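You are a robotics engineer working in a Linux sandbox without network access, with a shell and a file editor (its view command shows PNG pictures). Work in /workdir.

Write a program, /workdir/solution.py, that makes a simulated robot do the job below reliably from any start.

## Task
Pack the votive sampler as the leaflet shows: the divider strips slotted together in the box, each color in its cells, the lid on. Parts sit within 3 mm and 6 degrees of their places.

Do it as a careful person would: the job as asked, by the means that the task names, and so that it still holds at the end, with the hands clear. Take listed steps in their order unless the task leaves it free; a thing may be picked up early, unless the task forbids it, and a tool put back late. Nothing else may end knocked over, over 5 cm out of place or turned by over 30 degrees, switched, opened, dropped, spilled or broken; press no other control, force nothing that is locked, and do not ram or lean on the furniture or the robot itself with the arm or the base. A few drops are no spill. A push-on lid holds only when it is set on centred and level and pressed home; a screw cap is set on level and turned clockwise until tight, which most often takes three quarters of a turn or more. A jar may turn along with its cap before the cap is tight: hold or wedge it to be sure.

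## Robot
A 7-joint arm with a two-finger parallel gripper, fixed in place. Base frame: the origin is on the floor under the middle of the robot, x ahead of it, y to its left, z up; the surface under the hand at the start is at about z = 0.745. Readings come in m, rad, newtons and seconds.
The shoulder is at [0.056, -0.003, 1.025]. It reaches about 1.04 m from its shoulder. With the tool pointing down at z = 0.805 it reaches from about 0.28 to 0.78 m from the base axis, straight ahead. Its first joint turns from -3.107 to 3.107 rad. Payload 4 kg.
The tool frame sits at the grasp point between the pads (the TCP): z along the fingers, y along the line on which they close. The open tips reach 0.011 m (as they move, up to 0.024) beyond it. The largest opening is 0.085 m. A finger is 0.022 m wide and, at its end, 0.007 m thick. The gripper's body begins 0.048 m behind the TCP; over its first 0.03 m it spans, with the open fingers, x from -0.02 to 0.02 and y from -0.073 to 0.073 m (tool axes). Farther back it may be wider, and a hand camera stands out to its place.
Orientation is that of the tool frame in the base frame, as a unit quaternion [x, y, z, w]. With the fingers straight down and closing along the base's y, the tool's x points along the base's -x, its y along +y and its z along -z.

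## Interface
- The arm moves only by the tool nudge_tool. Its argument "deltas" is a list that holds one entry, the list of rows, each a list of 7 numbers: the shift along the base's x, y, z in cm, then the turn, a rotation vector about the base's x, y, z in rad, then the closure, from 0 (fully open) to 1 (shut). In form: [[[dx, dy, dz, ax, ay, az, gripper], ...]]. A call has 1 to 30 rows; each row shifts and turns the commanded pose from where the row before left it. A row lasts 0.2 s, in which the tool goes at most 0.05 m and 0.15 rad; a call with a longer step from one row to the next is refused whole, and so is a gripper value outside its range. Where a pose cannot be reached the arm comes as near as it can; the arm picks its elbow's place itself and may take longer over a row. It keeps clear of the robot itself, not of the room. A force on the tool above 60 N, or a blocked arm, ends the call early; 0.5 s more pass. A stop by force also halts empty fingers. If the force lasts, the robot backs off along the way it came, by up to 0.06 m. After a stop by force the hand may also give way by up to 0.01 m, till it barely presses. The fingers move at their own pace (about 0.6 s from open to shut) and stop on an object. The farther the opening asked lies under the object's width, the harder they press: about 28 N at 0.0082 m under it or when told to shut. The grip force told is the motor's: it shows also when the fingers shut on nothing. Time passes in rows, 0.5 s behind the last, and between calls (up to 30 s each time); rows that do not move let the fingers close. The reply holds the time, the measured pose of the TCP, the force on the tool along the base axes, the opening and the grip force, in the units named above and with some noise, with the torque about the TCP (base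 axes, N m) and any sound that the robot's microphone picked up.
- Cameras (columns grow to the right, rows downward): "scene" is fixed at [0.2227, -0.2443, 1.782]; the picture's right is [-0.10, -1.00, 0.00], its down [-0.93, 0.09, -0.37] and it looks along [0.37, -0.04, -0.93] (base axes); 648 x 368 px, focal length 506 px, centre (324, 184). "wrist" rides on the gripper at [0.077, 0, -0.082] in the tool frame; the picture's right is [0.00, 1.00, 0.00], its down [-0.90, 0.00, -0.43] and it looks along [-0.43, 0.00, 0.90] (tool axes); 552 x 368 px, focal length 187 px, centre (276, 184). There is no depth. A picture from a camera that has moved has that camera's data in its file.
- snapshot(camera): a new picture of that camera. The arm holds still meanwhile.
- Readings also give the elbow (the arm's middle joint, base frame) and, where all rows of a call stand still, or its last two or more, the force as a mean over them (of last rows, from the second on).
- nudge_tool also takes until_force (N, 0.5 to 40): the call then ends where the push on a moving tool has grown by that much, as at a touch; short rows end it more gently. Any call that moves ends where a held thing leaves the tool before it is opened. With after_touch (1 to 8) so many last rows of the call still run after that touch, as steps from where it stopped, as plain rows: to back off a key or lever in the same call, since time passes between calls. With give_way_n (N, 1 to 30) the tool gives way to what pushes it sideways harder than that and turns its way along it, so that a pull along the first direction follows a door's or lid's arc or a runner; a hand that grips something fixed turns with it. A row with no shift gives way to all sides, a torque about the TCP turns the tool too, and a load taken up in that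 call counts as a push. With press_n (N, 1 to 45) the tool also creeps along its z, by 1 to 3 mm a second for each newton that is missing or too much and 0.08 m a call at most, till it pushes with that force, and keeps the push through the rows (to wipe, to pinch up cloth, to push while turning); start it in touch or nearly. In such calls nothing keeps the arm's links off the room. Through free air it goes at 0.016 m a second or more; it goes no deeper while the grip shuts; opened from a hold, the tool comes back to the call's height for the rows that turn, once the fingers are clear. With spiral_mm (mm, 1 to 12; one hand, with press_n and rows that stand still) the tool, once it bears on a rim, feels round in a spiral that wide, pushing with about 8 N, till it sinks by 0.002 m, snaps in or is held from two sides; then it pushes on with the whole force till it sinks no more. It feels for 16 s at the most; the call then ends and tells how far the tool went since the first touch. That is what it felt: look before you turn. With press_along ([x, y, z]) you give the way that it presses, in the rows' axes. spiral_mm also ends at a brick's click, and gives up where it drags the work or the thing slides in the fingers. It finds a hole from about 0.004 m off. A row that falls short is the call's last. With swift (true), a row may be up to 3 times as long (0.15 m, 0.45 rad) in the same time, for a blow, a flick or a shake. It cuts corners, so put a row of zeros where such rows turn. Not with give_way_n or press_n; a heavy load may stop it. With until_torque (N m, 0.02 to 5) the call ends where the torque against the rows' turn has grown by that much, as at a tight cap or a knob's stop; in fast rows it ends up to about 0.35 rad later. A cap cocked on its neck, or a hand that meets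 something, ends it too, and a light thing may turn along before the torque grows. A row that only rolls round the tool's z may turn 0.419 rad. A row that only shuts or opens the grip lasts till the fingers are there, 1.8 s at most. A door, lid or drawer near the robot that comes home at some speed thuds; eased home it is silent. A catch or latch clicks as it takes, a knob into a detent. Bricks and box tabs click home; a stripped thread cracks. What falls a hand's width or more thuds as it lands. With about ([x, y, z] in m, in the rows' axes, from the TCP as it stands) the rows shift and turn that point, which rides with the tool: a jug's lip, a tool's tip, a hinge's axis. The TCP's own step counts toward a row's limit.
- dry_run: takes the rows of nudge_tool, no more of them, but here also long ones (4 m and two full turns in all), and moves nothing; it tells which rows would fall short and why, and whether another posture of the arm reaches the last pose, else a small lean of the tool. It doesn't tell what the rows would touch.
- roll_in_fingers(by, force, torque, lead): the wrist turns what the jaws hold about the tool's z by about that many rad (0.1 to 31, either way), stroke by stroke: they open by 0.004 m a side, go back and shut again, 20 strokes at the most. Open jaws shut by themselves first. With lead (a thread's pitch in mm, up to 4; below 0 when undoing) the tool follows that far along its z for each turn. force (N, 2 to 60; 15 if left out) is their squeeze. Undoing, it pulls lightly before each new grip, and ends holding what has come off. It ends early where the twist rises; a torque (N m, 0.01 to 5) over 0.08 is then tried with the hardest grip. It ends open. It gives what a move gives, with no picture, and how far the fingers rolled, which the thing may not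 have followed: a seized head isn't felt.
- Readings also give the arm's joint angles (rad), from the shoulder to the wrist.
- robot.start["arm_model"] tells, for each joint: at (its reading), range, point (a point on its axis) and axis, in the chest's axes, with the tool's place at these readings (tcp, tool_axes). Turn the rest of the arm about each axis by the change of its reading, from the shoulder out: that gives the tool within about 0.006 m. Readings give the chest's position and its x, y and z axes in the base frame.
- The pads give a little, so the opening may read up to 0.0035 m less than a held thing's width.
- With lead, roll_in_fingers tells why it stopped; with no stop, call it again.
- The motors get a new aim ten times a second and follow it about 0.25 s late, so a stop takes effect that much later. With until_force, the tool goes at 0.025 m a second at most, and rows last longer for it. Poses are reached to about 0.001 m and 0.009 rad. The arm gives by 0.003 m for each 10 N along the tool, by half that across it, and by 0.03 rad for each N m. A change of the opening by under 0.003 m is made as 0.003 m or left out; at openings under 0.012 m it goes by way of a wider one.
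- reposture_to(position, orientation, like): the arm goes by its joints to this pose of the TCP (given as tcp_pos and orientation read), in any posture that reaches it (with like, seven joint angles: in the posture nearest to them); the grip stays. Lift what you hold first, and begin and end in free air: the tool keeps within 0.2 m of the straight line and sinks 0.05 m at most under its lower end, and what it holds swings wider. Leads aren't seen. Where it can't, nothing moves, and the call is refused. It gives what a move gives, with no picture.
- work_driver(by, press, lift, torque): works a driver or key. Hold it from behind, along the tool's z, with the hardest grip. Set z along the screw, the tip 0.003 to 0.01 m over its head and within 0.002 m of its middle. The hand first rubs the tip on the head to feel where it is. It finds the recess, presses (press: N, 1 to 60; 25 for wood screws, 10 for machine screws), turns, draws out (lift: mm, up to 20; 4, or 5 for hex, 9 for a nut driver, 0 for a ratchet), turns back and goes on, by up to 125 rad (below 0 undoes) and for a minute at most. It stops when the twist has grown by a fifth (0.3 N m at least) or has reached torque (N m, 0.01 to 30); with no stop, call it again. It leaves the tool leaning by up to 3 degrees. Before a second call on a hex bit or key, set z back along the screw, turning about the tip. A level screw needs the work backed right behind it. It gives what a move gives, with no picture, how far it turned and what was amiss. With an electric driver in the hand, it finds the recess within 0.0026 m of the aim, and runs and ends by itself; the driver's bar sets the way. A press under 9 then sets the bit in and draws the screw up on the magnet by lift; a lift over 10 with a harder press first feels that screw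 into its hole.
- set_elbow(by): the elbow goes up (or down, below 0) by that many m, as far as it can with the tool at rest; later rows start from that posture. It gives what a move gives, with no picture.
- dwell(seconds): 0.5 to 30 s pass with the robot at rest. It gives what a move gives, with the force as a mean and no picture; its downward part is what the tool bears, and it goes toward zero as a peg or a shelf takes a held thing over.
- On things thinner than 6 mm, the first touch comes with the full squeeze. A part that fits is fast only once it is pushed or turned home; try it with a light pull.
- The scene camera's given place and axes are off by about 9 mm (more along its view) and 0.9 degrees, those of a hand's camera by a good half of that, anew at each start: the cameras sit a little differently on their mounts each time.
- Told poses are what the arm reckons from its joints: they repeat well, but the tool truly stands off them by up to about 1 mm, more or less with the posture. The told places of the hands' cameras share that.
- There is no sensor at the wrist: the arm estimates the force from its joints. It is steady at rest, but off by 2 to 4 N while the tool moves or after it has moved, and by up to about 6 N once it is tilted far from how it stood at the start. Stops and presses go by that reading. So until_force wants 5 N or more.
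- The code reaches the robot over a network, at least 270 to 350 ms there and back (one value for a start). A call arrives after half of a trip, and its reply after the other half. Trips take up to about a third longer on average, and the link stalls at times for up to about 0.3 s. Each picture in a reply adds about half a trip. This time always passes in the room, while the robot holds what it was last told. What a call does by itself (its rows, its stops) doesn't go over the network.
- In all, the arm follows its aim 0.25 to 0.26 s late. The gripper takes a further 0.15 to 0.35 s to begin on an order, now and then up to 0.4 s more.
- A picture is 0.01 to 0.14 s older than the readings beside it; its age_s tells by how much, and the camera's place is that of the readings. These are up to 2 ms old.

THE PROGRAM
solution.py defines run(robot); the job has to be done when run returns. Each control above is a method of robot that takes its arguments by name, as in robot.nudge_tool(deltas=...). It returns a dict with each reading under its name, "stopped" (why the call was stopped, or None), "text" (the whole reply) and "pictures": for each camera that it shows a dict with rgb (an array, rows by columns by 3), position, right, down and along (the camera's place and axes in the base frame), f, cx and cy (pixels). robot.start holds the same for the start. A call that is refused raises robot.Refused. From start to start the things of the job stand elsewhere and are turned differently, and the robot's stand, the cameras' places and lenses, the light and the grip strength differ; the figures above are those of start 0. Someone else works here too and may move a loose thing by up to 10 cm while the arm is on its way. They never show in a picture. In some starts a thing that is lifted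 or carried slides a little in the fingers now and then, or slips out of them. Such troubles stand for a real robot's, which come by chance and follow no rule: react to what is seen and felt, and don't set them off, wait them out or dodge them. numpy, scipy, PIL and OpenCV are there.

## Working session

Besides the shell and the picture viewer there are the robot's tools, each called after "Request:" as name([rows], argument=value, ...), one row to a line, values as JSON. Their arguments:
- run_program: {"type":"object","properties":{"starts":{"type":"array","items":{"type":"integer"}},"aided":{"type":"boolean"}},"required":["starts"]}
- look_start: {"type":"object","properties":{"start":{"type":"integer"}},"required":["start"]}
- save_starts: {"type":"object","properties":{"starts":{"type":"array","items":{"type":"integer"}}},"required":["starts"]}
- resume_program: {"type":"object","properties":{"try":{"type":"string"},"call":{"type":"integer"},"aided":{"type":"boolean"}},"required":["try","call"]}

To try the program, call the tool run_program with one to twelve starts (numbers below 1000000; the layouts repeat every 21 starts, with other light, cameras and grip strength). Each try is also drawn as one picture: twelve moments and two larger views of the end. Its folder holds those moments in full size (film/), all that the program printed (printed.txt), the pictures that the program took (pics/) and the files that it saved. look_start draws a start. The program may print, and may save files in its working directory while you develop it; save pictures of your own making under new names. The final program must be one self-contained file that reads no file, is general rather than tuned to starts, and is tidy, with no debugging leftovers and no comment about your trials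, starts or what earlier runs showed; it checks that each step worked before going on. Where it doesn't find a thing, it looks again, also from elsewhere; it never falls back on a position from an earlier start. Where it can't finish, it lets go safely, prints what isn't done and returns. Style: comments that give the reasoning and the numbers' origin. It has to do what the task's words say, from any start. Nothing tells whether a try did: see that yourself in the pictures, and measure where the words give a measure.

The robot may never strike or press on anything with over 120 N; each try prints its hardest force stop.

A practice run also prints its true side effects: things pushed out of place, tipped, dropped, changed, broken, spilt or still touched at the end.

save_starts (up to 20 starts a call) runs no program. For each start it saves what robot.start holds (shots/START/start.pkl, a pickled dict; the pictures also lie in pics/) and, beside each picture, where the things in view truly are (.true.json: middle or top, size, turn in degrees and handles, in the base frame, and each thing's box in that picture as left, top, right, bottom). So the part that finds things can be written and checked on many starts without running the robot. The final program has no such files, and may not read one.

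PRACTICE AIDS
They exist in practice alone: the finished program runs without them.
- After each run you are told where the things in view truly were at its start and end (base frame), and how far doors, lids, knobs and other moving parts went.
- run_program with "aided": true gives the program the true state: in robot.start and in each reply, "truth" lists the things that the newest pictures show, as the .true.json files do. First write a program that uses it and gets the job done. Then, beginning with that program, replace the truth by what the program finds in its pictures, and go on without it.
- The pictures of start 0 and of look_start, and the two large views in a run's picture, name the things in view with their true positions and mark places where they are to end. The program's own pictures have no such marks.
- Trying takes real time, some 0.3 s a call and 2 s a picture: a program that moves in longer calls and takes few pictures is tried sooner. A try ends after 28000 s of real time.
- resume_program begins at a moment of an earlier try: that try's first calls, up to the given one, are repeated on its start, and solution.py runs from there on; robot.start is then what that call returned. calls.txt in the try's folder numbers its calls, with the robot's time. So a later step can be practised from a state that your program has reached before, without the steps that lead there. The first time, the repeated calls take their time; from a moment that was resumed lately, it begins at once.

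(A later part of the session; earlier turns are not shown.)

```bash
cd /workdir && cat src/c_view.py src/d_box.py src/e_strip.py
```

```text
# ---------------------------------------------------------------- pictures

# The colours in the room, as log(red / green) and log(blue / green) after white
# balance. These ratios hardly change with the shading.
COLOURS = {"pink": (0.33, 0.06), "purple": (0.17, 0.42), "green": (-0.23, -0.31),
           "mat": (-0.33, 0.0), "lid": (-0.46, -0.26), "ribbon": (0.2, -0.64),
           "brown": (0.2, -0.35), "cream": (0.06, -0.13), "white": (0.0, 0.0), "label": (0.62, -0.07)}


class Camera:
    """What is learned about the wrist camera in this start."""

    def __init__(self):
        self.mount = np.eye(4)      # its true seat, seen from its told one
        self.gains = np.ones(3)     # undo its colour cast


class View:
    """A wrist picture with the pose that it was taken from."""

    def __init__(self, picture, tcp, gap, camera):
        self.raw = np.asarray(picture["rgb"], np.float32)
        axes = np.column_stack([picture["right"], picture["down"], picture["along"]])
        self.told = pose(picture["position"], Rotation.from_matrix(axes).as_matrix())
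        self.f = picture["f"]
        self.centre = np.array([picture["cx"], picture["cy"]]) - 0.5    # pixel middles lie at whole numbers
        self.tcp, self.gap, self.camera = tcp, gap, camera
        self.cache = {}

    @property
    def pose(self):
        return self.told @ self.camera.mount

    @property
    def eye(self):
        return self.pose[:3, 3]

    def project(self, points, mount=None):
        T = self.pose if mount is None else self.told @ mount
        local = (np.asarray(points, float) - T[:3, 3]) @ T[:3, :3]
        return local[..., :2] / np.maximum(local[..., 2:], 5 * MM) * self.f + self.centre

    def on_level(self, uv, z):
        """Where the rays through these pixels meet the height z."""
        uv = (np.asarray(uv, float) - self.centre) / self.f
        rays = np.concatenate([uv, np.ones_like(uv[..., :1])], -1) @ self.pose[:3, :3].T
        return self.eye + rays * (z - self.eye[2]) / np.minimum(rays[..., 2:], -0.05)

    def kept(self, name, make):
        if name not in self.cache:
            self.cache[name] = make()
        return self.cache[name]

    @property
    def rgb(self):
        """White-balanced, with the grain smoothed."""
        return self.kept("rgb", lambda: cv2.GaussianBlur(self.raw * self.camera.gains.astype(np.float32), (0, 0), 0.6))

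    @property
    def clear(self):
        """1 where the gripper does not cover the picture."""
        def make():
            covered = np.zeros(self.raw.shape[:2], np.uint8)
            palm = (20 * MM, np.array([(y, z) for y in (-45 * MM, 45 * MM) for z in (-48 * MM, -78 * MM)]))
            for width, outline in gripper_parts(self.gap) + [palm]:
                corners = [(x, y, z) for x in (-width, width) for y, z in outline]
                uv = self.project(apply(self.tcp, corners))
                cv2.fillConvexPoly(covered, cv2.convexHull(uv.round().astype(np.int32)), 1)
            covered[[0, -1], :] = covered[:, [0, -1]] = 1
            return np.float32(1 - cv2.dilate(covered, np.ones((7, 7), np.uint8)))
        return self.kept("clear", make)

    def sees(self, uv):
        return sample(self.clear, uv) > 0.99

    def mask(self, *names):
        """1 where the nearest of the known colours is one of these."""
        def labels():
            logs = np.log(self.rgb + 4)
            chroma = logs[..., None, ::2] - logs[..., None, 1:2]
            return ((chroma - np.float32(list(COLOURS.values()))) ** 2).sum(-1).argmin(-1)
        wanted = np.isin(list(COLOURS), names)
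        return self.kept(names, lambda: np.float32(wanted[self.kept("labels", labels)] * self.clear))

    def from_above(self, image, grid, z):
        """An image resampled on a grid of base x, y at the height z."""
        return sample(image, self.project(np.dstack([grid, np.full(grid.shape[:2], z)])))


def sample(image, uv):
    """Bilinear samples of an image; zero outside it."""
    rows = np.float32(uv if uv.ndim == 3 else uv.reshape(1, -1, 2)).clip(-9, 9999)
    values = cv2.remap(image, rows, None, cv2.INTER_LINEAR) if uv.size else np.zeros(0)
    return values.reshape(uv.shape[:-1] + image.shape[2:])


def floor_grid(middle, half, step):
    """Base x, y on a square grid."""
    n = int(half / step)
    return middle[:2] + step * np.stack(np.mgrid[-n:n + 1, -n:n + 1], -1)


def balance(camera, views):
    """The grey table is the commonest bright thing in an overview: make it neutral."""
    pixels = np.concatenate([view.raw[view.clear > 0] for view in views])
    light = pixels.sum(1)
    low, high = np.percentile(light, [60, 90])
    grey = np.median(pixels[(light >= low) & (light <= high)], axis=0)
    camera.gains = 150 / grey
    for view in views:
        view.cache.clear()


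# ----------------------------------------------------------- fitting models

LEVEL = (20 * MM, 20 * MM, 0, 0, 0, 0.2)                # the freedom of a thing that stands flat (m, rad)
LOOSE = (20 * MM, 20 * MM, 10 * MM, 0.1, 0.1, 0.2)      # and of one that may lean


def straight_edge(view, T, start, end, out, count):
    """Points along a model's edge, and its normals in the picture."""
    points = np.linspace(start, end, count)
    uv = view.project(apply(T, points))
    normal = unit(view.project(apply(T, points + 0.01 * (end - start))) - uv)[:, ::-1] * [1, -1]
    side = np.sum((view.project(apply(T, points + MM * out)) - uv) * normal, 1)
    return points, normal * np.where(side < 0, -1, 1)[:, None]


def silhouette(view, T, corners):
    """Points about 3 px apart on the outline of a convex model, and its normals in the picture."""
    uv = view.project(apply(T, corners))
    a = cv2.convexHull(np.float32(uv), returnPoints=False)[:, 0]
    b = np.roll(a, -1)
    length = np.linalg.norm(uv[b] - uv[a], axis=1)
    counts = np.clip(np.round(length / 3), 1, 60).astype(int)
    share = np.concatenate([(np.arange(n) + 0.5) / n for n in counts])[:, None]
    a, b = np.repeat(a, counts), np.repeat(b, counts)
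    return corners[a] + share * (corners[b] - corners[a]), unit(uv[b] - uv[a])[:, ::-1] * [1, -1]


class Marks:
    """The edges found in one view near a model's points: where, within `reach`
    pixels along the normals, the colours of `mask` end. No edge is expected
    beside the colours named in `hidden`; with `by_hue`, changes of shade do not count."""

    def __init__(self, view, T, points, normal, mask, reach, hidden=(), by_hue=False):
        uv = view.project(apply(T, points))
        steps = np.arange(-reach - 2, reach + 2.01, 0.25)
        line = uv[:, None] + steps[:, None] * normal[:, None]
        along = normal[:, None, ::-1] * [1, -1]
        rgb, inside = (sum(sample(image, line + k * along) for k in (-0.7, 0, 0.7)) / 3 for image in (view.rgb, mask))
        rgb = 300 * rgb / (rgb.sum(2, keepdims=True) + 10) if by_hue else rgb
        steps = steps[8:-8]
        ends = np.clip(inside[:, :-16] - inside[:, 16:], 0, 1)
        contrast = np.linalg.norm(rgb[:, 5:-11] - rgb[:, 11:-5], axis=2) * (ends > 0.3)
        best = (contrast * ends / (1 + (steps / reach) ** 2)).argmax(1)
        # The centroid of the contrast's peak places the edge to a fraction of a pixel.
        peak = contrast * (np.abs(np.arange(len(steps)) - best[:, None]) <= 5)
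        weight = np.clip(peak - 0.7 * peak.max(1, keepdims=True), 0, None)
        found = uv + (weight @ steps / (weight.sum(1) + 1e-9))[:, None] * normal
        in_sight = view.sees(uv - 2 * normal) & view.sees(uv + 2 * normal)
        if hidden:
            in_sight &= sample(view.mask(*hidden), uv + 4 * normal) < 0.5
        good = in_sight & view.sees(found + 2 * normal) & (peak.max(1) > 5) & (np.abs(steps[best]) < reach)
        self.view, self.expected = view, in_sight.sum()
        self.points, self.found, self.normal = points[good], found[good], normal[good]

    def errors(self, T, mount=None):
        return np.sum((self.view.project(apply(T, self.points), mount) - self.found) * self.normal, 1)


def solve(errors, v, give, scale):
    """Robust Gauss-Newton from `v`. `give` is how far from zero each unknown may
    plausibly lie (0 holds it), `scale` the error at which trust halves."""
    free = np.flatnonzero(give)
    prior = (0.5 / np.asarray(give)[free]) ** 2
    v = np.array(v, float)
    for _ in range(5):
        e = errors(v)
        J = np.column_stack([(errors(v + 1e-6 * step) - e) / 1e-6 for step in np.eye(len(v))[free]])
        w = 1 / (1 + (e / scale) ** 2)
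        v[free] -= np.linalg.solve(J.T @ (w[:, None] * J) + np.diag(prior), J.T @ (w * e) + prior * v[free])
    return v


def fit(views, T, find_marks, give, reaches, axes=np.eye(3)):
    """Move the pose T, by shifts and turns about `axes`, onto the edges in the views.

    Returns it with the share of the edges in sight that then fit."""
    frame = pose(T[:3, 3], axes)
    local = inv(frame) @ T

    def errors(v):
        # Blur widens a thing on all sides alike: that is the seventh unknown, in pixels.
        moved = frame @ twist(v) @ local
        return np.concatenate([m.errors(moved) for m in marks]) + v[6]

    v = np.zeros(7)
    for reach in reaches:
        marks = [m for view in views for m in find_marks(view, T, reach)]
        if sum(len(m.points) for m in marks) < 8:
            return T, 0.0
        v = solve(errors, v, [*give, 0.1], 0.25 * reach)
        T = frame @ twist(v) @ local
    return T, np.sum(np.abs(errors(v)) < 1.2) / sum(m.expected for m in marks)


# --------------------------------------------------------------------- box

SIDES = [(turn("z", 90 * k)[:, 0], turn("z", 90 * k)[:, 1]) for k in range(4)]    # (outward, along)


def spot_box(view, near, within, least):
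    """A rough pose of the box within a distance of a point: a pale square frame ringed by dark mat.
    In plain view it scores 0.7 or more, and other things up to 0.55; None if under `least`."""
    step = 2 * MM
    grid = floor_grid(near, within + 0.12, step)
    pale = view.from_above(view.mask("cream", "white") - view.mask("mat"), grid, RIM_Z)
    offsets = floor_grid(np.zeros(2), 0.12, step)
    best = (least, None)
    for yaw in range(-45, 45, 3):
        beyond = np.abs(offsets @ turn("z", yaw)[:2, :2]).max(-1) - BOX_OUT
        # The ring keeps off the rim, which blur widens by up to 3 mm.
        rim, ring = (beyond > -5 * MM) & (beyond < 0), (beyond > 3 * MM) & (beyond < 10 * MM)
        score = cv2.filter2D(pale, -1, rim / rim.sum() - ring / ring.sum(), borderType=cv2.BORDER_CONSTANT) / 2
        score[np.linalg.norm(grid - near[:2], axis=2) > within] = 0
        at = np.unravel_index(score.argmax(), score.shape)
        if score[at] > best[0]:
            best = (score[at], pose([*grid[at], RIM_Z], turn("z", yaw)))
    return best[1]


def rim_marks(view, box, reach):
    """The outline of the box's rim against the mat, which has far less red."""
    eye = apply(inv(box), view.eye)
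    for out, along in SIDES:
        slope = (BOX_TOP - eye @ out) / eye[2]
        if slope > 0.02:            # else the wall is seen from outside
            # Seen steeply, the chamfer's foot makes the outline, else the flat's edge.
            steep = slope * RIM_BEVEL < BOX_OUT - BOX_TOP
            edge = BOX_OUT * out - RIM_BEVEL * UP if steep else BOX_TOP * out
            points, normal = straight_edge(view, box, edge - 68 * MM * along, edge + 68 * MM * along, out, 35)
            yield Marks(view, box, points, normal, view.rgb[..., 0] / 80, reach, ("white", *LEAFLET[0]) * (reach < 8))


def box_marks(view, box, reach):
    """The rim's outline, and its inner edge against the shade in the box, which shows from any side."""
    yield from rim_marks(view, box, reach)
    for out, along in SIDES:
        edge = straight_edge(view, box, BOX_IN * out - 68 * MM * along, BOX_IN * out + 68 * MM * along, -out, 35)
        yield Marks(view, box, *edge, view.rgb[..., 0] / 60, reach, LEAFLET[0])


def calibrate(views, box):
    """Fit the box's pose and the camera's seat to views from several sides; None if they do not fit."""
    camera = views[0].camera

    def unpack(v):
        return box @ twist(v), camera.mount @ twist(v[7:])

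    def errors(v):
        moved, mount = unpack(v)
        return np.concatenate([m.errors(moved, mount) for m in marks]) + v[6]

    for reach in (16, 10, 5, 3, 2, 2):
        marks = [m for view in views for m in (rim_marks if reach > 5 else box_marks)(view, box, reach)]
        if sum(len(m.points) for m in marks) < 50 * len(views):
            return None
        v = solve(errors, np.zeros(13), [0.02, 0.02, 0.01, 0, 0, 0.1, 0.2] + [0.005] * 3 + [0.01] * 3, 0.15 * reach)
        share = np.mean(np.abs(errors(v)) < 0.7)
        box, camera.mount = unpack(v)
    for view in views:
        view.cache.clear()
    return box if share > 0.7 else None


# ------------------------------------------------------------------ strips

# A strip's frame lies in the middle of its upper edge, with x along it.
STRIP = np.array([(x, y, z) for x in (-STRIP_HALF, STRIP_HALF)
                  for y in (-STRIP_THICK / 2, STRIP_THICK / 2) for z in (0, -STRIP_HIGH)])
# The corners are bevelled. The hand's camera, over the +x end, sees the full length
# there, and at the other end the shorter upper edge.
STRIP_ENDS = {1: 72.7 * MM, -1: 71 * MM}


def strip_marks(view, strip, reach):
    """A strip's outline against the mat."""
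    yield Marks(view, strip, *silhouette(view, strip, STRIP), 1 - view.mask("mat"), reach)


def divider_marks(colour, view, strip, reach):
    """The far side of a strip's upper edge, against the floor of the box, which is less red or less bright."""
    away = -np.sign(apply(inv(strip), view.eye)[1]) * np.array([0, 1, 0])
    ends = [STRIP_THICK / 2 * away + [x, 0, 0] for x in (-60 * MM, 60 * MM)]
    mask = view.mask("brown") if colour == "brown" else view.rgb[..., 2] / 60
    yield Marks(view, strip, *straight_edge(view, strip, *ends, away, 40), mask, reach, by_hue=colour == "brown")


def strip_colour(view, strip):
    line = view.project(apply(strip, np.linspace([-60 * MM, 0, 0], [60 * MM, 0, 0], 40)))
    red, _, blue = np.median(sample(view.rgb, line[view.sees(line)]), axis=0)
    return "brown" if red > 1.2 * blue else "white"


def find_strips(view, box):
    """The strips that stand on the mat, as (colour, pose).

    A strip's upper edge is a line of its length with mat beyond both of its
    ends and along the side that faces away from the camera."""
    step, z = 2 * MM, box[2, 3] + BOARD + STRIP_HIGH
    grid = floor_grid(box[:2, 3], 0.36, step)
    mat, other = (view.from_above(image, grid, z) for image in (view.mask("mat"), view.clear - view.mask("mat")))
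    offsets = floor_grid(np.zeros(2), STRIP_HALF + 12 * MM, step)
    best, yaws = np.zeros_like(mat), np.zeros_like(mat)

    def mean(image, along, across):
        local = offsets @ axes
        region = (local[..., 0] > along[0]) & (local[..., 0] < along[1]) & (np.abs(local[..., 1] - across) < 1.6 * MM)
        return cv2.filter2D(image, -1, np.float32(region / region.sum()), borderType=cv2.BORDER_CONSTANT)

    length, beyond = np.array([-1, 1]) * STRIP_HALF, STRIP_HALF + np.array([4, 11]) * MM
    for yaw in bearing(box[:3, 0]) + np.arange(-90, 90, 3):
        axes = turn("z", yaw)[:2, :2]
        far_side = np.where((grid - view.eye[:2]) @ axes[:, 1] > 0, mean(mat, length, 6 * MM), mean(mat, length, -6 * MM))
        score = mean(other, length, 0) * far_side * mean(mat, beyond, 0) * mean(mat, -beyond[::-1], 0)
        yaws[score > best] = yaw
        best = np.maximum(best, score)
    best[np.abs((grid - box[:2, 3]) @ box[:2, :2]).max(-1) < BOX_OUT + 15 * MM] = 0
    found = []
    while best.max() > 0.45:
        at = np.unravel_index(best.argmax(), best.shape)
        rough = pose([*grid[at], z], turn("z", yaws[at]))
        strip, share = fit([view], rough, strip_marks, LEVEL, (4, 2, 2))
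        if share > 0.55:
            found.append((strip_colour(view, strip), strip))
        local = np.abs((grid - grid[at]) @ rough[:2, :2])
        best[(local[..., 0] < STRIP_HALF) & (local[..., 1] < 20 * MM)] = 0
    return found


def strip_end(view, strip, side, reach):
    """How far along its x the strip's end on `side` (+1 or -1) lies off the
    model's, seen from within the strip's plane; None if there is no such end."""
    step = 0.25 * MM
    along = STRIP_ENDS[side] + np.arange(-reach - 3 * MM, reach + 3 * MM, step)
    across = np.arange(-22, 23) * step
    points = np.stack(np.meshgrid(side * along, across, [0.0], indexing="ij"), -1)[:, :, 0]
    image = cv2.blur(sample(view.rgb, view.project(apply(strip, points))), (5, 5))
    # The colour must change on the strip's line, and a ridge must end there; an edge
    # of the background runs across the flanks as well. The fingers' play is 1.5 mm.
    line, flanks = image[:, 16:29], (image[:, 3:16], image[:, 29:42])
    ridge = np.minimum(*(np.linalg.norm(line - flank, axis=2) for flank in flanks))
    change = np.linalg.norm(line[16:] - line[:-16], axis=2)
    score = np.minimum(change, ridge[:-16] - ridge[16:])
    row, column = np.unravel_index(score.argmax(), score.shape)
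    if score[row, column] < 12:
        return None
    slope = np.linalg.norm(line[10:-6, column] - line[6:-10, column], axis=1) * (np.abs(np.arange(len(score)) - row) <= 7)
    weight = np.clip(slope - 0.7 * slope.max(), 0, None)
    return side * (weight @ along[8:-8] / weight.sum() - STRIP_ENDS[side])
```

```bash
cd /workdir && cat src/f_votive.py src/g_lid.py src/h_site.py
```

```text
# ----------------------------------------------------------------- votives

# A votive's frame lies in the middle of its wax, with z toward the wick. Its foot has a 2 mm bevel.
HALF_HIGH = VOTIVE_HIGH / 2
RING = np.array([turn("z", angle)[:, 0] for angle in range(0, 360, 10)])
VOTIVE = np.vstack([radius * RING + z * UP for radius, z in
                    ((R_FOOT - 2 * MM, -HALF_HIGH), (R_FOOT, 2 * MM - HALF_HIGH), (R_TOP, HALF_HIGH))])
R_MIDDLE = (R_FOOT + R_TOP) / 2


class Votive:
    def __init__(self, colour, T, in_cell=False):
        self.colour, self.pose, self.in_cell = colour, T, in_cell

    @property
    def middle(self):
        return self.pose[:3, 3]

    @property
    def lying(self):
        return bool(45 < lean(self.pose[:3, 2]) < 135)

    def marks(self, view, T, reach):
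        """Its outline; in a cell, the neighbours may hide all but the top."""
        points, normal = silhouette(view, T, VOTIVE)
        shows = points @ T[2, :3] > (HALF_HIGH - 4 * MM if self.in_cell else -1)
        yield Marks(view, T, points[shows], normal[shows], view.mask(self.colour), reach)

    def outline(self, view):
        """Its picture, as a mask."""
        image = np.zeros(view.raw.shape[:2], np.uint8)
        corners = view.project(apply(self.pose, VOTIVE)).clip(-999, 1999)
        return cv2.fillConvexPoly(image, cv2.convexHull(corners.round().astype(np.int32)), 1)

    def in_sight(self, view):
        """The share of it that is neither behind the gripper nor outside the picture."""
        return view.sees(view.project(apply(self.pose, VOTIVE))).mean()

    def is_gone(self, view):
        """Whether the view shows its place without it."""
        inside = self.outline(view) * view.clear
        return self.in_sight(view) > 0.7 and (inside * view.mask(self.colour)).sum() < 0.25 * inside.sum()

    def distance_field(self):
        wax = cylinder(self.pose, R_TOP, -HALF_HIGH, HALF_HIGH)
        wick = cylinder(self.pose, MM, 0, HALF_HIGH + WICK)
        return lambda points: np.minimum(wax(points), wick(points))

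    def wick_contrast(self, view):
        """How strongly a speck stands out of the wax on the end that faces the camera."""
        end = np.sign(apply(inv(self.pose), view.eye)[2]) * UP
        near = np.array([(HALF_HIGH + h) * end + r * RING for h in np.arange(0, WICK, MM) for r in np.arange(0, 3 * MM, MM / 2)])
        wax = np.float32(cv2.medianBlur(np.uint8(view.rgb.clip(0, 255)), 7))
        specks = np.linalg.norm(view.rgb - wax, axis=2) / (np.linalg.norm(wax, axis=2) + 100)
        return sample(specks, view.project(apply(self.pose, near))).max()


def fit_votive(views, colour, middle, rests):
    """The votive that explains the views best, and how well. `middle` is a point on the
    first view's ray to it; `rests` lists how it may rest there: (height, lying, in a cell)."""
    view, closely = views[0], len(views) > 1
    size = view.f * R_MIDDLE / np.linalg.norm(middle - view.eye)        # its radius in pixels
    reaches = (0.6 * size, 0.3 * size + 1, 3, 2)
    best, options = (None, -1.0), []
    for z, lying, in_cell in rests:
        start = view.on_level(view.project(middle), z + (R_MIDDLE if lying else HALF_HIGH))
        # Lying, it leans by its taper.
        for angles in [(yaw, 88.6) for yaw in range(0, 360, 45)] if lying else [(0, 0), (0, 180)][:1 + closely]:
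            votive = Votive(colour, pose(start, turn("ZY", angles)), in_cell)
            votive.pose, share = fit(views, votive.pose, votive.marks, (*LEVEL[:5], 0.5 * lying), reaches)
            # Two views also tell whether it is propped up on something; slight leans are only noise.
            if closely:
                tip = 0 if in_cell else 0.2
                propped, better = fit(views, votive.pose, votive.marks, (*LOOSE[:3], tip, tip, 0.5 * lying), reaches)
                if better > share + 0.1:
                    votive.pose, share = propped, better - 0.05
            # Standing is the likelier, where both would fit.
            options.append((votive, share - 0.05 * votive.lying))
        best = max(options, key=lambda option: option[1])
        if best[1] > 0.88:
            break
    if not closely or best[0] is None:
        return best
    # Which end is which? A wick's contrast is 0.085 or more; that of the camera's grain stays under 0.04.
    wick = max(best[0].wick_contrast(view) for view in views[best[0].lying:]) - 0.06
    alike = [(votive, share) for votive, share in options if abs(votive.pose[:3, 2] @ best[0].pose[:3, 2]) > 0.9]
    return max(alike, key=lambda option: option[1] + 4 * wick * (apply(inv(option[0].pose), views[-1].eye)[2] > 0))


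def find_votives(view, rests_at, known=()):
    """The votives in a view besides the known ones: blobs of their colours and width."""
    found = []
    for colour in LEAFLET[0]:
        mask = cv2.medianBlur(np.uint8(view.mask(colour)), 3)
        for votive in known:
            mask[cv2.dilate(votive.outline(view), np.ones((5, 5), np.uint8)) * (votive.colour == colour) > 0] = 0
        for _ in range(8):
            depth = cv2.distanceTransform(mask, cv2.DIST_L2, 5)
            if depth.max() < 4:
                break
            # The middle of the ridge that runs through the deepest pixel.
            _, ridges = cv2.connectedComponents(np.uint8(depth > 0.8 * depth.max()))
            uv = np.argwhere(ridges == ridges.flat[depth.argmax()]).mean(0)[::-1]
            middle = view.on_level(uv, RIM_Z + BOARD + HALF_HIGH)
            radius = depth.max() / view.f * apply(inv(view.pose), middle)[2]
            cv2.circle(mask, uv.round().astype(int), int(1.3 * depth.max()) + 1, 0, -1)
            if radius > 0.5 * R_MIDDLE and np.linalg.norm(middle - view.eye) < 0.55:
                votive, share = fit_votive([view], colour, middle, rests_at(middle))
                if share > 0.5 and all(np.linalg.norm(votive.middle - v.middle) > 1.5 * R_FOOT for v in (*known, *found)):
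                    found.append(votive)
                    mask[cv2.dilate(votive.outline(view), np.ones((3, 3), np.uint8)) > 0] = 0
    return found


# --------------------------------------------------------------------- lid

# The lid's frame lies in the middle of its top, under the knob.
LID = np.array([(x, y, z) for x in (-LID_HALF, LID_HALF) for y in (-LID_HALF, LID_HALF) for z in (0, -LID_HIGH)])
SKIRT = np.array([LID_HALF * (out + s * along) - LID_HIGH * UP for out, along in SIDES for s in np.linspace(-1, 1, 12)])


def lid_marks(view, lid, reach):
    """The lid's outline, and the edges of its window and of its ribbon cross, which looks brown in the shade."""
    yield Marks(view, lid, *silhouette(view, lid, LID), view.mask("lid", "ribbon"), reach)
    for out, along in SIDES:
        for side in (along, -along):
            edge = straight_edge(view, lid, RIBBON_HALF * side + 25 * MM * out, RIBBON_HALF * side + 76 * MM * out, side, 12)
            yield Marks(view, lid, *edge, view.mask("ribbon", "brown"), reach)
            edge = straight_edge(view, lid, WINDOW_HALF * out + 12 * MM * side, WINDOW_HALF * out + 62 * MM * side, -out, 12)
            yield Marks(view, lid, *edge, view.mask("lid"), min(reach, 6))


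def find_lid(view, site):
    """The lid's pose, from its ribbon cross; None if the view does not show it."""
    step = 3 * MM
    grid = floor_grid(view.eye, 0.39, step)
    offsets = floor_grid(np.zeros(2), 0.09, step)
    # It stands on the mat or the table, unless it has been dropped on the box.
    for z in site.board_z + LID_HIGH + np.array([0, 25, 50]) * MM:
        ribbon = view.from_above(view.mask("ribbon"), grid, z)
        best = (0.0, None)
        for yaw in range(-45, 45, 5):
            local = np.sort(np.abs(offsets @ turn("z", yaw)[:2, :2]), -1)
            arms = (local[..., 1] > 20 * MM) & (local[..., 1] < LID_HALF)
            cross, beside = arms & (local[..., 0] < RIBBON_HALF), arms & (local[..., 0] > 2 * RIBBON_HALF)
            score = cv2.filter2D(ribbon, -1, cross / cross.sum() - beside / beside.sum(), borderType=cv2.BORDER_CONSTANT)
            at = np.unravel_index(score.argmax(), score.shape)
            if score[at] > best[0]:
                best = (score[at], pose([*grid[at], z], turn("z", yaw)))
        if best[0] > 0.25 and site.holds(best[1][:3, 3]):
            lid, share = fit([view], best[1], lid_marks, LOOSE, (14, 10, 6, 3, 2, 2))
            if share > 0.65:
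                return lid
    return None

# ------------------------------------------------------------ the workplace

def cuboid(T, half):
    """The distance field of a cuboid, negative inside."""
    to_local = inv(T)

    def distance(points):
        q = np.abs(apply(to_local, points)) - half
        return np.linalg.norm(np.maximum(q, 0), axis=-1) + np.minimum(q.max(-1), 0)
    return distance


def cylinder(T, radius, low, high):
    """The distance field of a cylinder on the z axis of T."""
    to_local = inv(T)

    def distance(points):
        local = apply(to_local, points)
        q = np.stack([np.hypot(local[..., 0], local[..., 1]) - radius,
                      np.maximum(low - local[..., 2], local[..., 2] - high)], -1)
        return np.linalg.norm(np.maximum(q, 0), axis=-1) + np.minimum(q.max(-1), 0)
    return distance


class Site:
    """What stays put: the table, the packing board with its mat, and the leaflet,
    cartons and walls behind and beside it."""

    def __init__(self, views, box):
        self.board_z, self.table_z = box[2, 3] + BOARD, box[2, 3] + TABLE
        # The board is the rectangle round the mat, seen in whichever views show it.
        grid = floor_grid(box[:2, 3], 0.55, 2 * MM)
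        mat = np.uint8(sum(view.from_above(view.mask("mat"), grid, self.board_z) for view in views) > 0.9)
        mat = cv2.morphologyEx(mat, cv2.MORPH_OPEN, np.ones((7, 7), np.uint8))
        _, parts, stats, _ = cv2.connectedComponentsWithStats(cv2.dilate(mat, np.ones((9, 9), np.uint8)))
        local = (grid[(parts == 1 + stats[1:, 4].argmax()) & (mat > 0)] - box[:2, 3]) @ box[:2, :2]
        low, high = np.percentile(local, [0.2, 99.8], axis=0)
        self.half = (high - low) / 2
        self.frame = box @ pose([*(low + high) / 2, BOARD])
        back = self.half[0]
        # The leaflet, 0.42 m wide, stands 13 mm behind the board and leans back by 30 degrees.
        leaflet = self.frame @ pose([back + 13 * MM, 0, TABLE - BOARD], turn("y", 30))
        self.fixed = [
            cuboid(self.frame @ pose([0, 0, -0.5 + TABLE - BOARD]), [2, 2, 0.5]),
            cuboid(self.frame @ pose([0, 0, -0.1]), [*self.half, 0.1]),
            cuboid(leaflet @ pose([0.1, 0, 0]), [0.1, 0.22, 0.32]),
            # The cartons begin 0.11 m behind the board, the walls 0.14 m beside it.
            cuboid(self.frame @ pose([back + 0.61, 0, 0]), [0.5, 2, 2]),
            *(cuboid(self.frame @ pose([0, side * (self.half[1] + 0.64), 0]), [2, 0.5, 2]) for side in (1, -1))]

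    def inset(self, point):
        """How far inside the board's outline a point lies."""
        return (self.half - np.abs(apply(inv(self.frame), point)[:2])).min()

    def ground(self, point):
        return self.board_z if self.inset(point) > 0 else self.table_z

    def holds(self, point):
        """Whether a thing may lie there: in front of the leaflet, the cartons and the walls."""
        return self.inset(point) > -0.3 and min(distance(point) for distance in self.fixed[2:]) > 10 * MM
```

```bash
cd /workdir && cat src/i_scene.py src/j_plan.py
```

```text
class Scene:
    """Where everything is believed to be."""

    def __init__(self, views, box):
        self.site, self.box = Site(views, box), box
        self.strips = []            # (colour, pose) of those outside the box
        self.rack = []              # distance fields of the blocks in which they stood
        self.votives = []           # those not packed yet
        self.packed = {}            # by cell, which is (row from the back, column from the left)
        self.lid = None

    def in_box(self, point, margin=0.0):
        return np.abs(apply(inv(self.box), point)[:2]).max() < BOX_OUT + margin

    def cell_pose(self, cell):
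        return self.box @ pose([(1 - cell[0]) * PITCH, (1 - cell[1]) * PITCH, FLOOR + HALF_HIGH])

    def rests_at(self, point):
        """How a votive may rest near a point: (height, lying, in a cell)."""
        rim, rests = self.box[2, 3], []
        if self.in_box(point, 10 * MM):
            top = rim + FLOOR + STRIP_HIGH
            rests += [(rim + FLOOR, False, True), (top, False, False), (top, True, False)]
        if self.site.holds(point) and not self.in_box(point):
            rests += [(self.site.ground(point), lying, False) for lying in (False, True)]
        return rests

    def notice(self, view):
        """Bring the loose votives up to date with a view."""
        self.votives = [votive for votive in self.votives if not votive.is_gone(view)]
        for new in find_votives(view, self.rests_at, list(self.packed.values())):
            others = [old for old in self.votives if np.linalg.norm(old.middle - new.middle) > 30 * MM]
            well_seen = new.in_sight(view) > 0.9 and np.linalg.norm(new.middle - view.eye) < 0.38
            if well_seen or len(others) == len(self.votives):
                self.votives = others + [new]

    def obstacles(self, without=None):
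        fields = self.site.fixed + self.rack + [cuboid(self.box @ pose([0, 0, BOARD / 2]), [LID_HALF, LID_HALF, -BOARD / 2])]
        fields += [votive.distance_field() for votive in (*self.votives, *self.packed.values()) if votive is not without]
        fields += [cuboid(T @ pose([0, 0, -STRIP_HIGH / 2]), [STRIP_HALF, STRIP_THICK / 2, STRIP_HIGH / 2])
                   for _, T in self.strips if T is not without]
        if self.lid is not None and self.lid is not without:
            fields += [cuboid(self.lid @ pose([0, 0, -LID_HIGH / 2]), [LID_HALF, LID_HALF, LID_HIGH / 2]),
                       cylinder(self.lid, KNOB_R, 0, KNOB_HIGH)]
        return fields

    def free_spots(self, without):
        """Places on the mat where a votive can be put down, the handiest first."""
        obstacles = self.obstacles(without)[2:]
        spots = floor_grid(self.box[:2, 3], 0.36, 0.03).reshape(-1, 2)
        spots = np.column_stack([spots, np.full(len(spots), self.site.board_z)])
        room = np.min([distance(spots + 5 * MM * UP) for distance in obstacles], axis=0)
        # The arm is at its freest about 0.52 m from the shoulder.
        cost = (np.abs(np.linalg.norm((spots - SHOULDER)[:, :2], axis=1) - 0.52) - np.minimum(room, 0.08)
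                + 0.3 * np.linalg.norm(spots - without.middle, axis=1))
        return [spots[k] for k in np.argsort(cost) if room[k] > 42 * MM and self.site.inset(spots[k]) > 40 * MM]


def clearance(T, shape, obstacles):
    """The least distance between a shape of balls at the pose T and the obstacles."""
    points = apply(T, shape[:, :3])
    return min((distance(points) - shape[:, 3]).min() for distance in obstacles)


def awkwardness(T):
    """Degrees by which the hand is turned from straight down with the camera outward."""
    heading, tilt, roll = hand_angles(T)
    return 0.15 * abs(heading - outward(T[:3, 3])) + abs(tilt) + 3 * abs(roll)


# ---------------------------------------------------------------- planning

HOLD_GAP, RELEASE_GAP, REACH_GAPS = 2 * R_TOP, 49 * MM, (60 * MM, 52 * MM)
KNOB_GAP = 45 * MM
LID_SEAT = (FLOOR + LID_HIGH) * UP      # the lid comes to rest on a ledge, level with the box's floor
HOVER = 35 * MM * UP
TIGHT = 1.2 * MM                        # the least room for the fingers; the cells leave them 3 mm at best


def grip_pose(tilt, depth, past):
    """The tool's pose in a votive's frame: tilted from its axis, with the fingertips' lowest
    corner `depth` under its top and their middle `past` its axis."""
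    R = hand(0, tilt)
    on_axis = HALF_HIGH - depth - past * R[2, 2] + 11 * MM * abs(R[2, 0])
    return pose(on_axis * UP + (past - tip_reach(HOLD_GAP)) * R[:, 2], R)


# A packed votive stands 17 mm over the rim, where the fingers must stay:
# the shallow grip lets it down the last 3 mm between the opening pads.
INTO_CELL = [grip_pose(tilt, 19 * MM, 6 * MM) for tilt in (0, 7, -7, 14, 21, 28)]
OUT_OF_CELL = [grip_pose(tilt, 14 * MM, 6 * MM) for tilt in (0, 7, -7)]
TO_STAND = [grip_pose(tilt, 30 * MM, 6 * MM) for tilt in (0, 15, -15, 30, 40)]
# A lying votive is raised by a quarter turn of the hand, within its tilts of -43 to 67 degrees. From the
# side, the tips go well past the axis where there is room, lest a short slide take it out of the pads.
TO_RAISE = [grip_pose(tilt, 33 * MM, 11 * MM) for tilt in (60, -35, 65, -30, -42, 52)]
TO_LAY = [grip_pose(side * (90 + tilt), 33 * MM, past * MM)
          for past in (11, 4) for tilt in (0, 15, -15, 30, -30, 40, -40) for side in (1, -1)]


def spun(T, angles=range(0, 360, 15)):
    """A votive's pose turned about its own axis, counting from where its y lies level."""
    axis = T[:3, 2]
    across = unit(np.cross(UP, axis)) if lean(axis) % 175 > 5 else unit(np.cross(axis, (T[:3, 3] - SHOULDER) * [1, 1, 0]))
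    level = pose(T[:3, 3], np.column_stack([np.cross(across, axis), across, axis]))
    return [level @ pose(R=turn("z", angle)) for angle in angles]


def tool_fits(T, gaps, obstacles, margin):
    """Whether the hand can come down to this pose, with the fingers at these openings."""
    _, tilt, roll = hand_angles(T)
    return (-43 < tilt < 67 and abs(roll) < 20 and reachable(T) and reachable(shifted(T, HOVER), 0.5)
            and all(clearance(T, hand_shape(gap), obstacles) > margin for gap in gaps))


def find_way(scene, start, goal, shape, without=None):
    """The corners of the lowest way that is clear, so that whatever slips does not fall far; None if there is none."""
    obstacles, middle = scene.obstacles(without), pose(apply(scene.box, [-0.05, 0, 0]), hand(0, 10))
    best = (0.0, None)
    for z in min(start[2, 3], goal[2, 3]) + np.array([0, 10, 20, 30, 45, 60, 75, 90, 110, 130, 160]) * MM:
        # Far out, the arm may not rise that high.
        rises = ([at_height(T, h) for h in np.linspace(max(z, T[2, 3]), T[2, 3], 6)] for T in (start, goal))
        first, last = (next((T for T in rise if reachable(T, 1)), rise[-1]) for rise in rises)
        for via in ([], [eased(first), eased(last)], [eased(first), at_height(middle, z), eased(last)]):
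            way = [first, *via, last]
            steps = [T for A, B in zip(way, way[1:]) for T in spaced(A, B, 12 * MM, 5)]
            if all(reachable(T, 1) for T in steps):
                best = max(best, (min(clearance(T, shape, obstacles) for T in steps), way), key=lambda b: b[0])
            if best[0] > 12 * MM:
                return way
    return best[1]


def load_shape(points):
    """Points of a held thing as balls. It may slide or swing in the fingers, so it is given 18 mm more all round."""
    return np.pad(points, ((0, 0), (0, 1)), constant_values=18 * MM)


class Transfer:
    """A way to take a thing to a goal: the grasp, the opening for it, and the thing's pose in the hand."""

    def __init__(self, grasp, gap, held, goal):
        self.grasp, self.gap, self.held, self.goal = grasp, gap, held, goal


def find_grasp(T, grip, obstacles):
    """The least awkward way to take a votive at T with a grip, and the opening for it; None if there is no room."""
    grasps = sorted((frame @ grip for frame in spun(T)), key=awkwardness)
    return next(((grasp, gap) for gap, margin in zip(REACH_GAPS, (4 * MM, TIGHT)) for grasp in grasps
                 if tool_fits(grasp, (gap, HOLD_GAP), obstacles, margin)), None)


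def fitting_goals(grip, goals, obstacles):
    """The goals at which the hand can let go of that grip. They come in groups, of which the first is liked best."""
    return (goal for group in goals for goal in sorted(group, key=lambda goal: awkwardness(goal @ grip))
            if tool_fits(goal @ grip, (HOLD_GAP, RELEASE_GAP), obstacles, TIGHT))


def plan_transfer(T, grips, goals, obstacles, wanted=lambda goal: True):
    """The first grip with which the hand fits both at the votive's pose T and at one of the goals."""
    for grip in grips:
        found = find_grasp(T, grip, obstacles)
        for goal in filter(wanted, fitting_goals(grip, goals, obstacles)) if found else []:
            return Transfer(*found, inv(grip), goal)
    return None


def plan_into_cell(scene, votive, cell):
    """Straight into the cell, with the fingers on a diagonal: that is where the neighbours leave room."""
    goal = shifted(scene.cell_pose(cell), 3.2 * MM * UP)
    choices = [goal @ pose(R=turn("z", corner + off)) for corner in (45, -45, 135, -135) for off in (0, 6, -6)]
    grips = OUT_OF_CELL if votive.in_cell else INTO_CELL
    return plan_transfer(votive.pose, grips, [choices], scene.obstacles(votive))


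def plan_aside(scene, votive):
    """Onto a free spot: standing if the hand can turn it that far, else lying so that it then can."""
    obstacles, spots = scene.obstacles(votive), scene.free_spots(votive)
    standing = [spun(pose(spot + HALF_HIGH * UP)) for spot in spots]
    transfer = plan_transfer(votive.pose, OUT_OF_CELL if votive.in_cell else TO_STAND + TO_RAISE, standing, obstacles)
    if transfer:
        return transfer
    grips = [grip for grip in TO_RAISE if next(fitting_goals(grip, standing, obstacles), None) is not None]
    lying = [[T for yaw in range(0, 360, 30) for T in spun(pose(spot + R_MIDDLE * UP, turn("ZY", [yaw, 90])), (0, 180))]
             for spot in spots[:40]]

    def can_be_raised(goal):
        """Also if it rolls round a little."""
        rolled = (pose(goal[:3, 3], turn("z", off) @ goal[:3, :3]) for off in (-10, 10))
        return all(any(find_grasp(T, grip, obstacles) for grip in grips) for T in rolled)

    return plan_transfer(votive.pose, TO_LAY, lying, obstacles, can_be_raised)


def plan_lid(scene):
    """The least awkward way to take the lid by its knob and set it on the box, by any quarter turn."""
    lid, obstacles = scene.lid, scene.obstacles(scene.lid)
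    seats = [scene.box @ pose(LID_SEAT, turn("z", 90 * quarter)) for quarter in range(4)]
    options = []
    for tilt in range(0, 50, 5):
        # The tool's axis meets the knob's 7 mm under its top, and the fingertips' lowest corner stays 2 mm over the lid.
        R = hand(0, tilt)
        past = (KNOB_HIGH - 9 * MM - 11 * MM * R[2, 0]) / -R[2, 2]
        grip = pose((KNOB_HIGH - 7 * MM) * UP + (past - tip_reach(2 * KNOB_R)) * R[:, 2], R)
        for held in (inv(pose(R=turn("z", spin)) @ grip) for spin in range(0, 360, 15)):
            grasp = lid @ inv(held)
            if tool_fits(grasp, [KNOB_GAP], obstacles, 2 * MM):
                options += [Transfer(grasp, KNOB_GAP, held, seat) for seat in seats
                            if tool_fits(seat @ inv(held), [KNOB_GAP], obstacles, 2 * MM)]
    options.sort(key=lambda t: awkwardness(t.grasp) + awkwardness(t.goal @ inv(t.held)))
    return next((t for t in options if find_way(scene, shifted(t.grasp, HOVER), shifted(t.goal, 2 * HOVER) @ inv(t.held),
                                                load_shape(apply(t.held, SKIRT)), lid)), None)


def plan_strip(strip, obstacles):
    """A grasp near the middle of a standing strip, as deep as there is room for, and the opening for it."""
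    # At a tilt of 3 degrees the camera is right over the strip's end, where sliding down does not shift it.
    for (depth, gap), tilt, x in product(((22, 18), (22, 13), (17, 13), (12, 13)), (3, 6, 10, 15, 22), (0, -8, 8)):
        grasp = strip @ pose([x * MM, 0, 0], hand(0, tilt)) @ pose([0, 0, depth * MM - tip_reach(0)])
        # The fingers, 22 mm wide, have to go into the 47 mm between the other two strips.
        if x + depth * np.sin(np.radians(tilt)) < 10 and tool_fits(grasp, [gap * MM], obstacles, 2 * MM):
            return grasp, gap * MM
    return None
```

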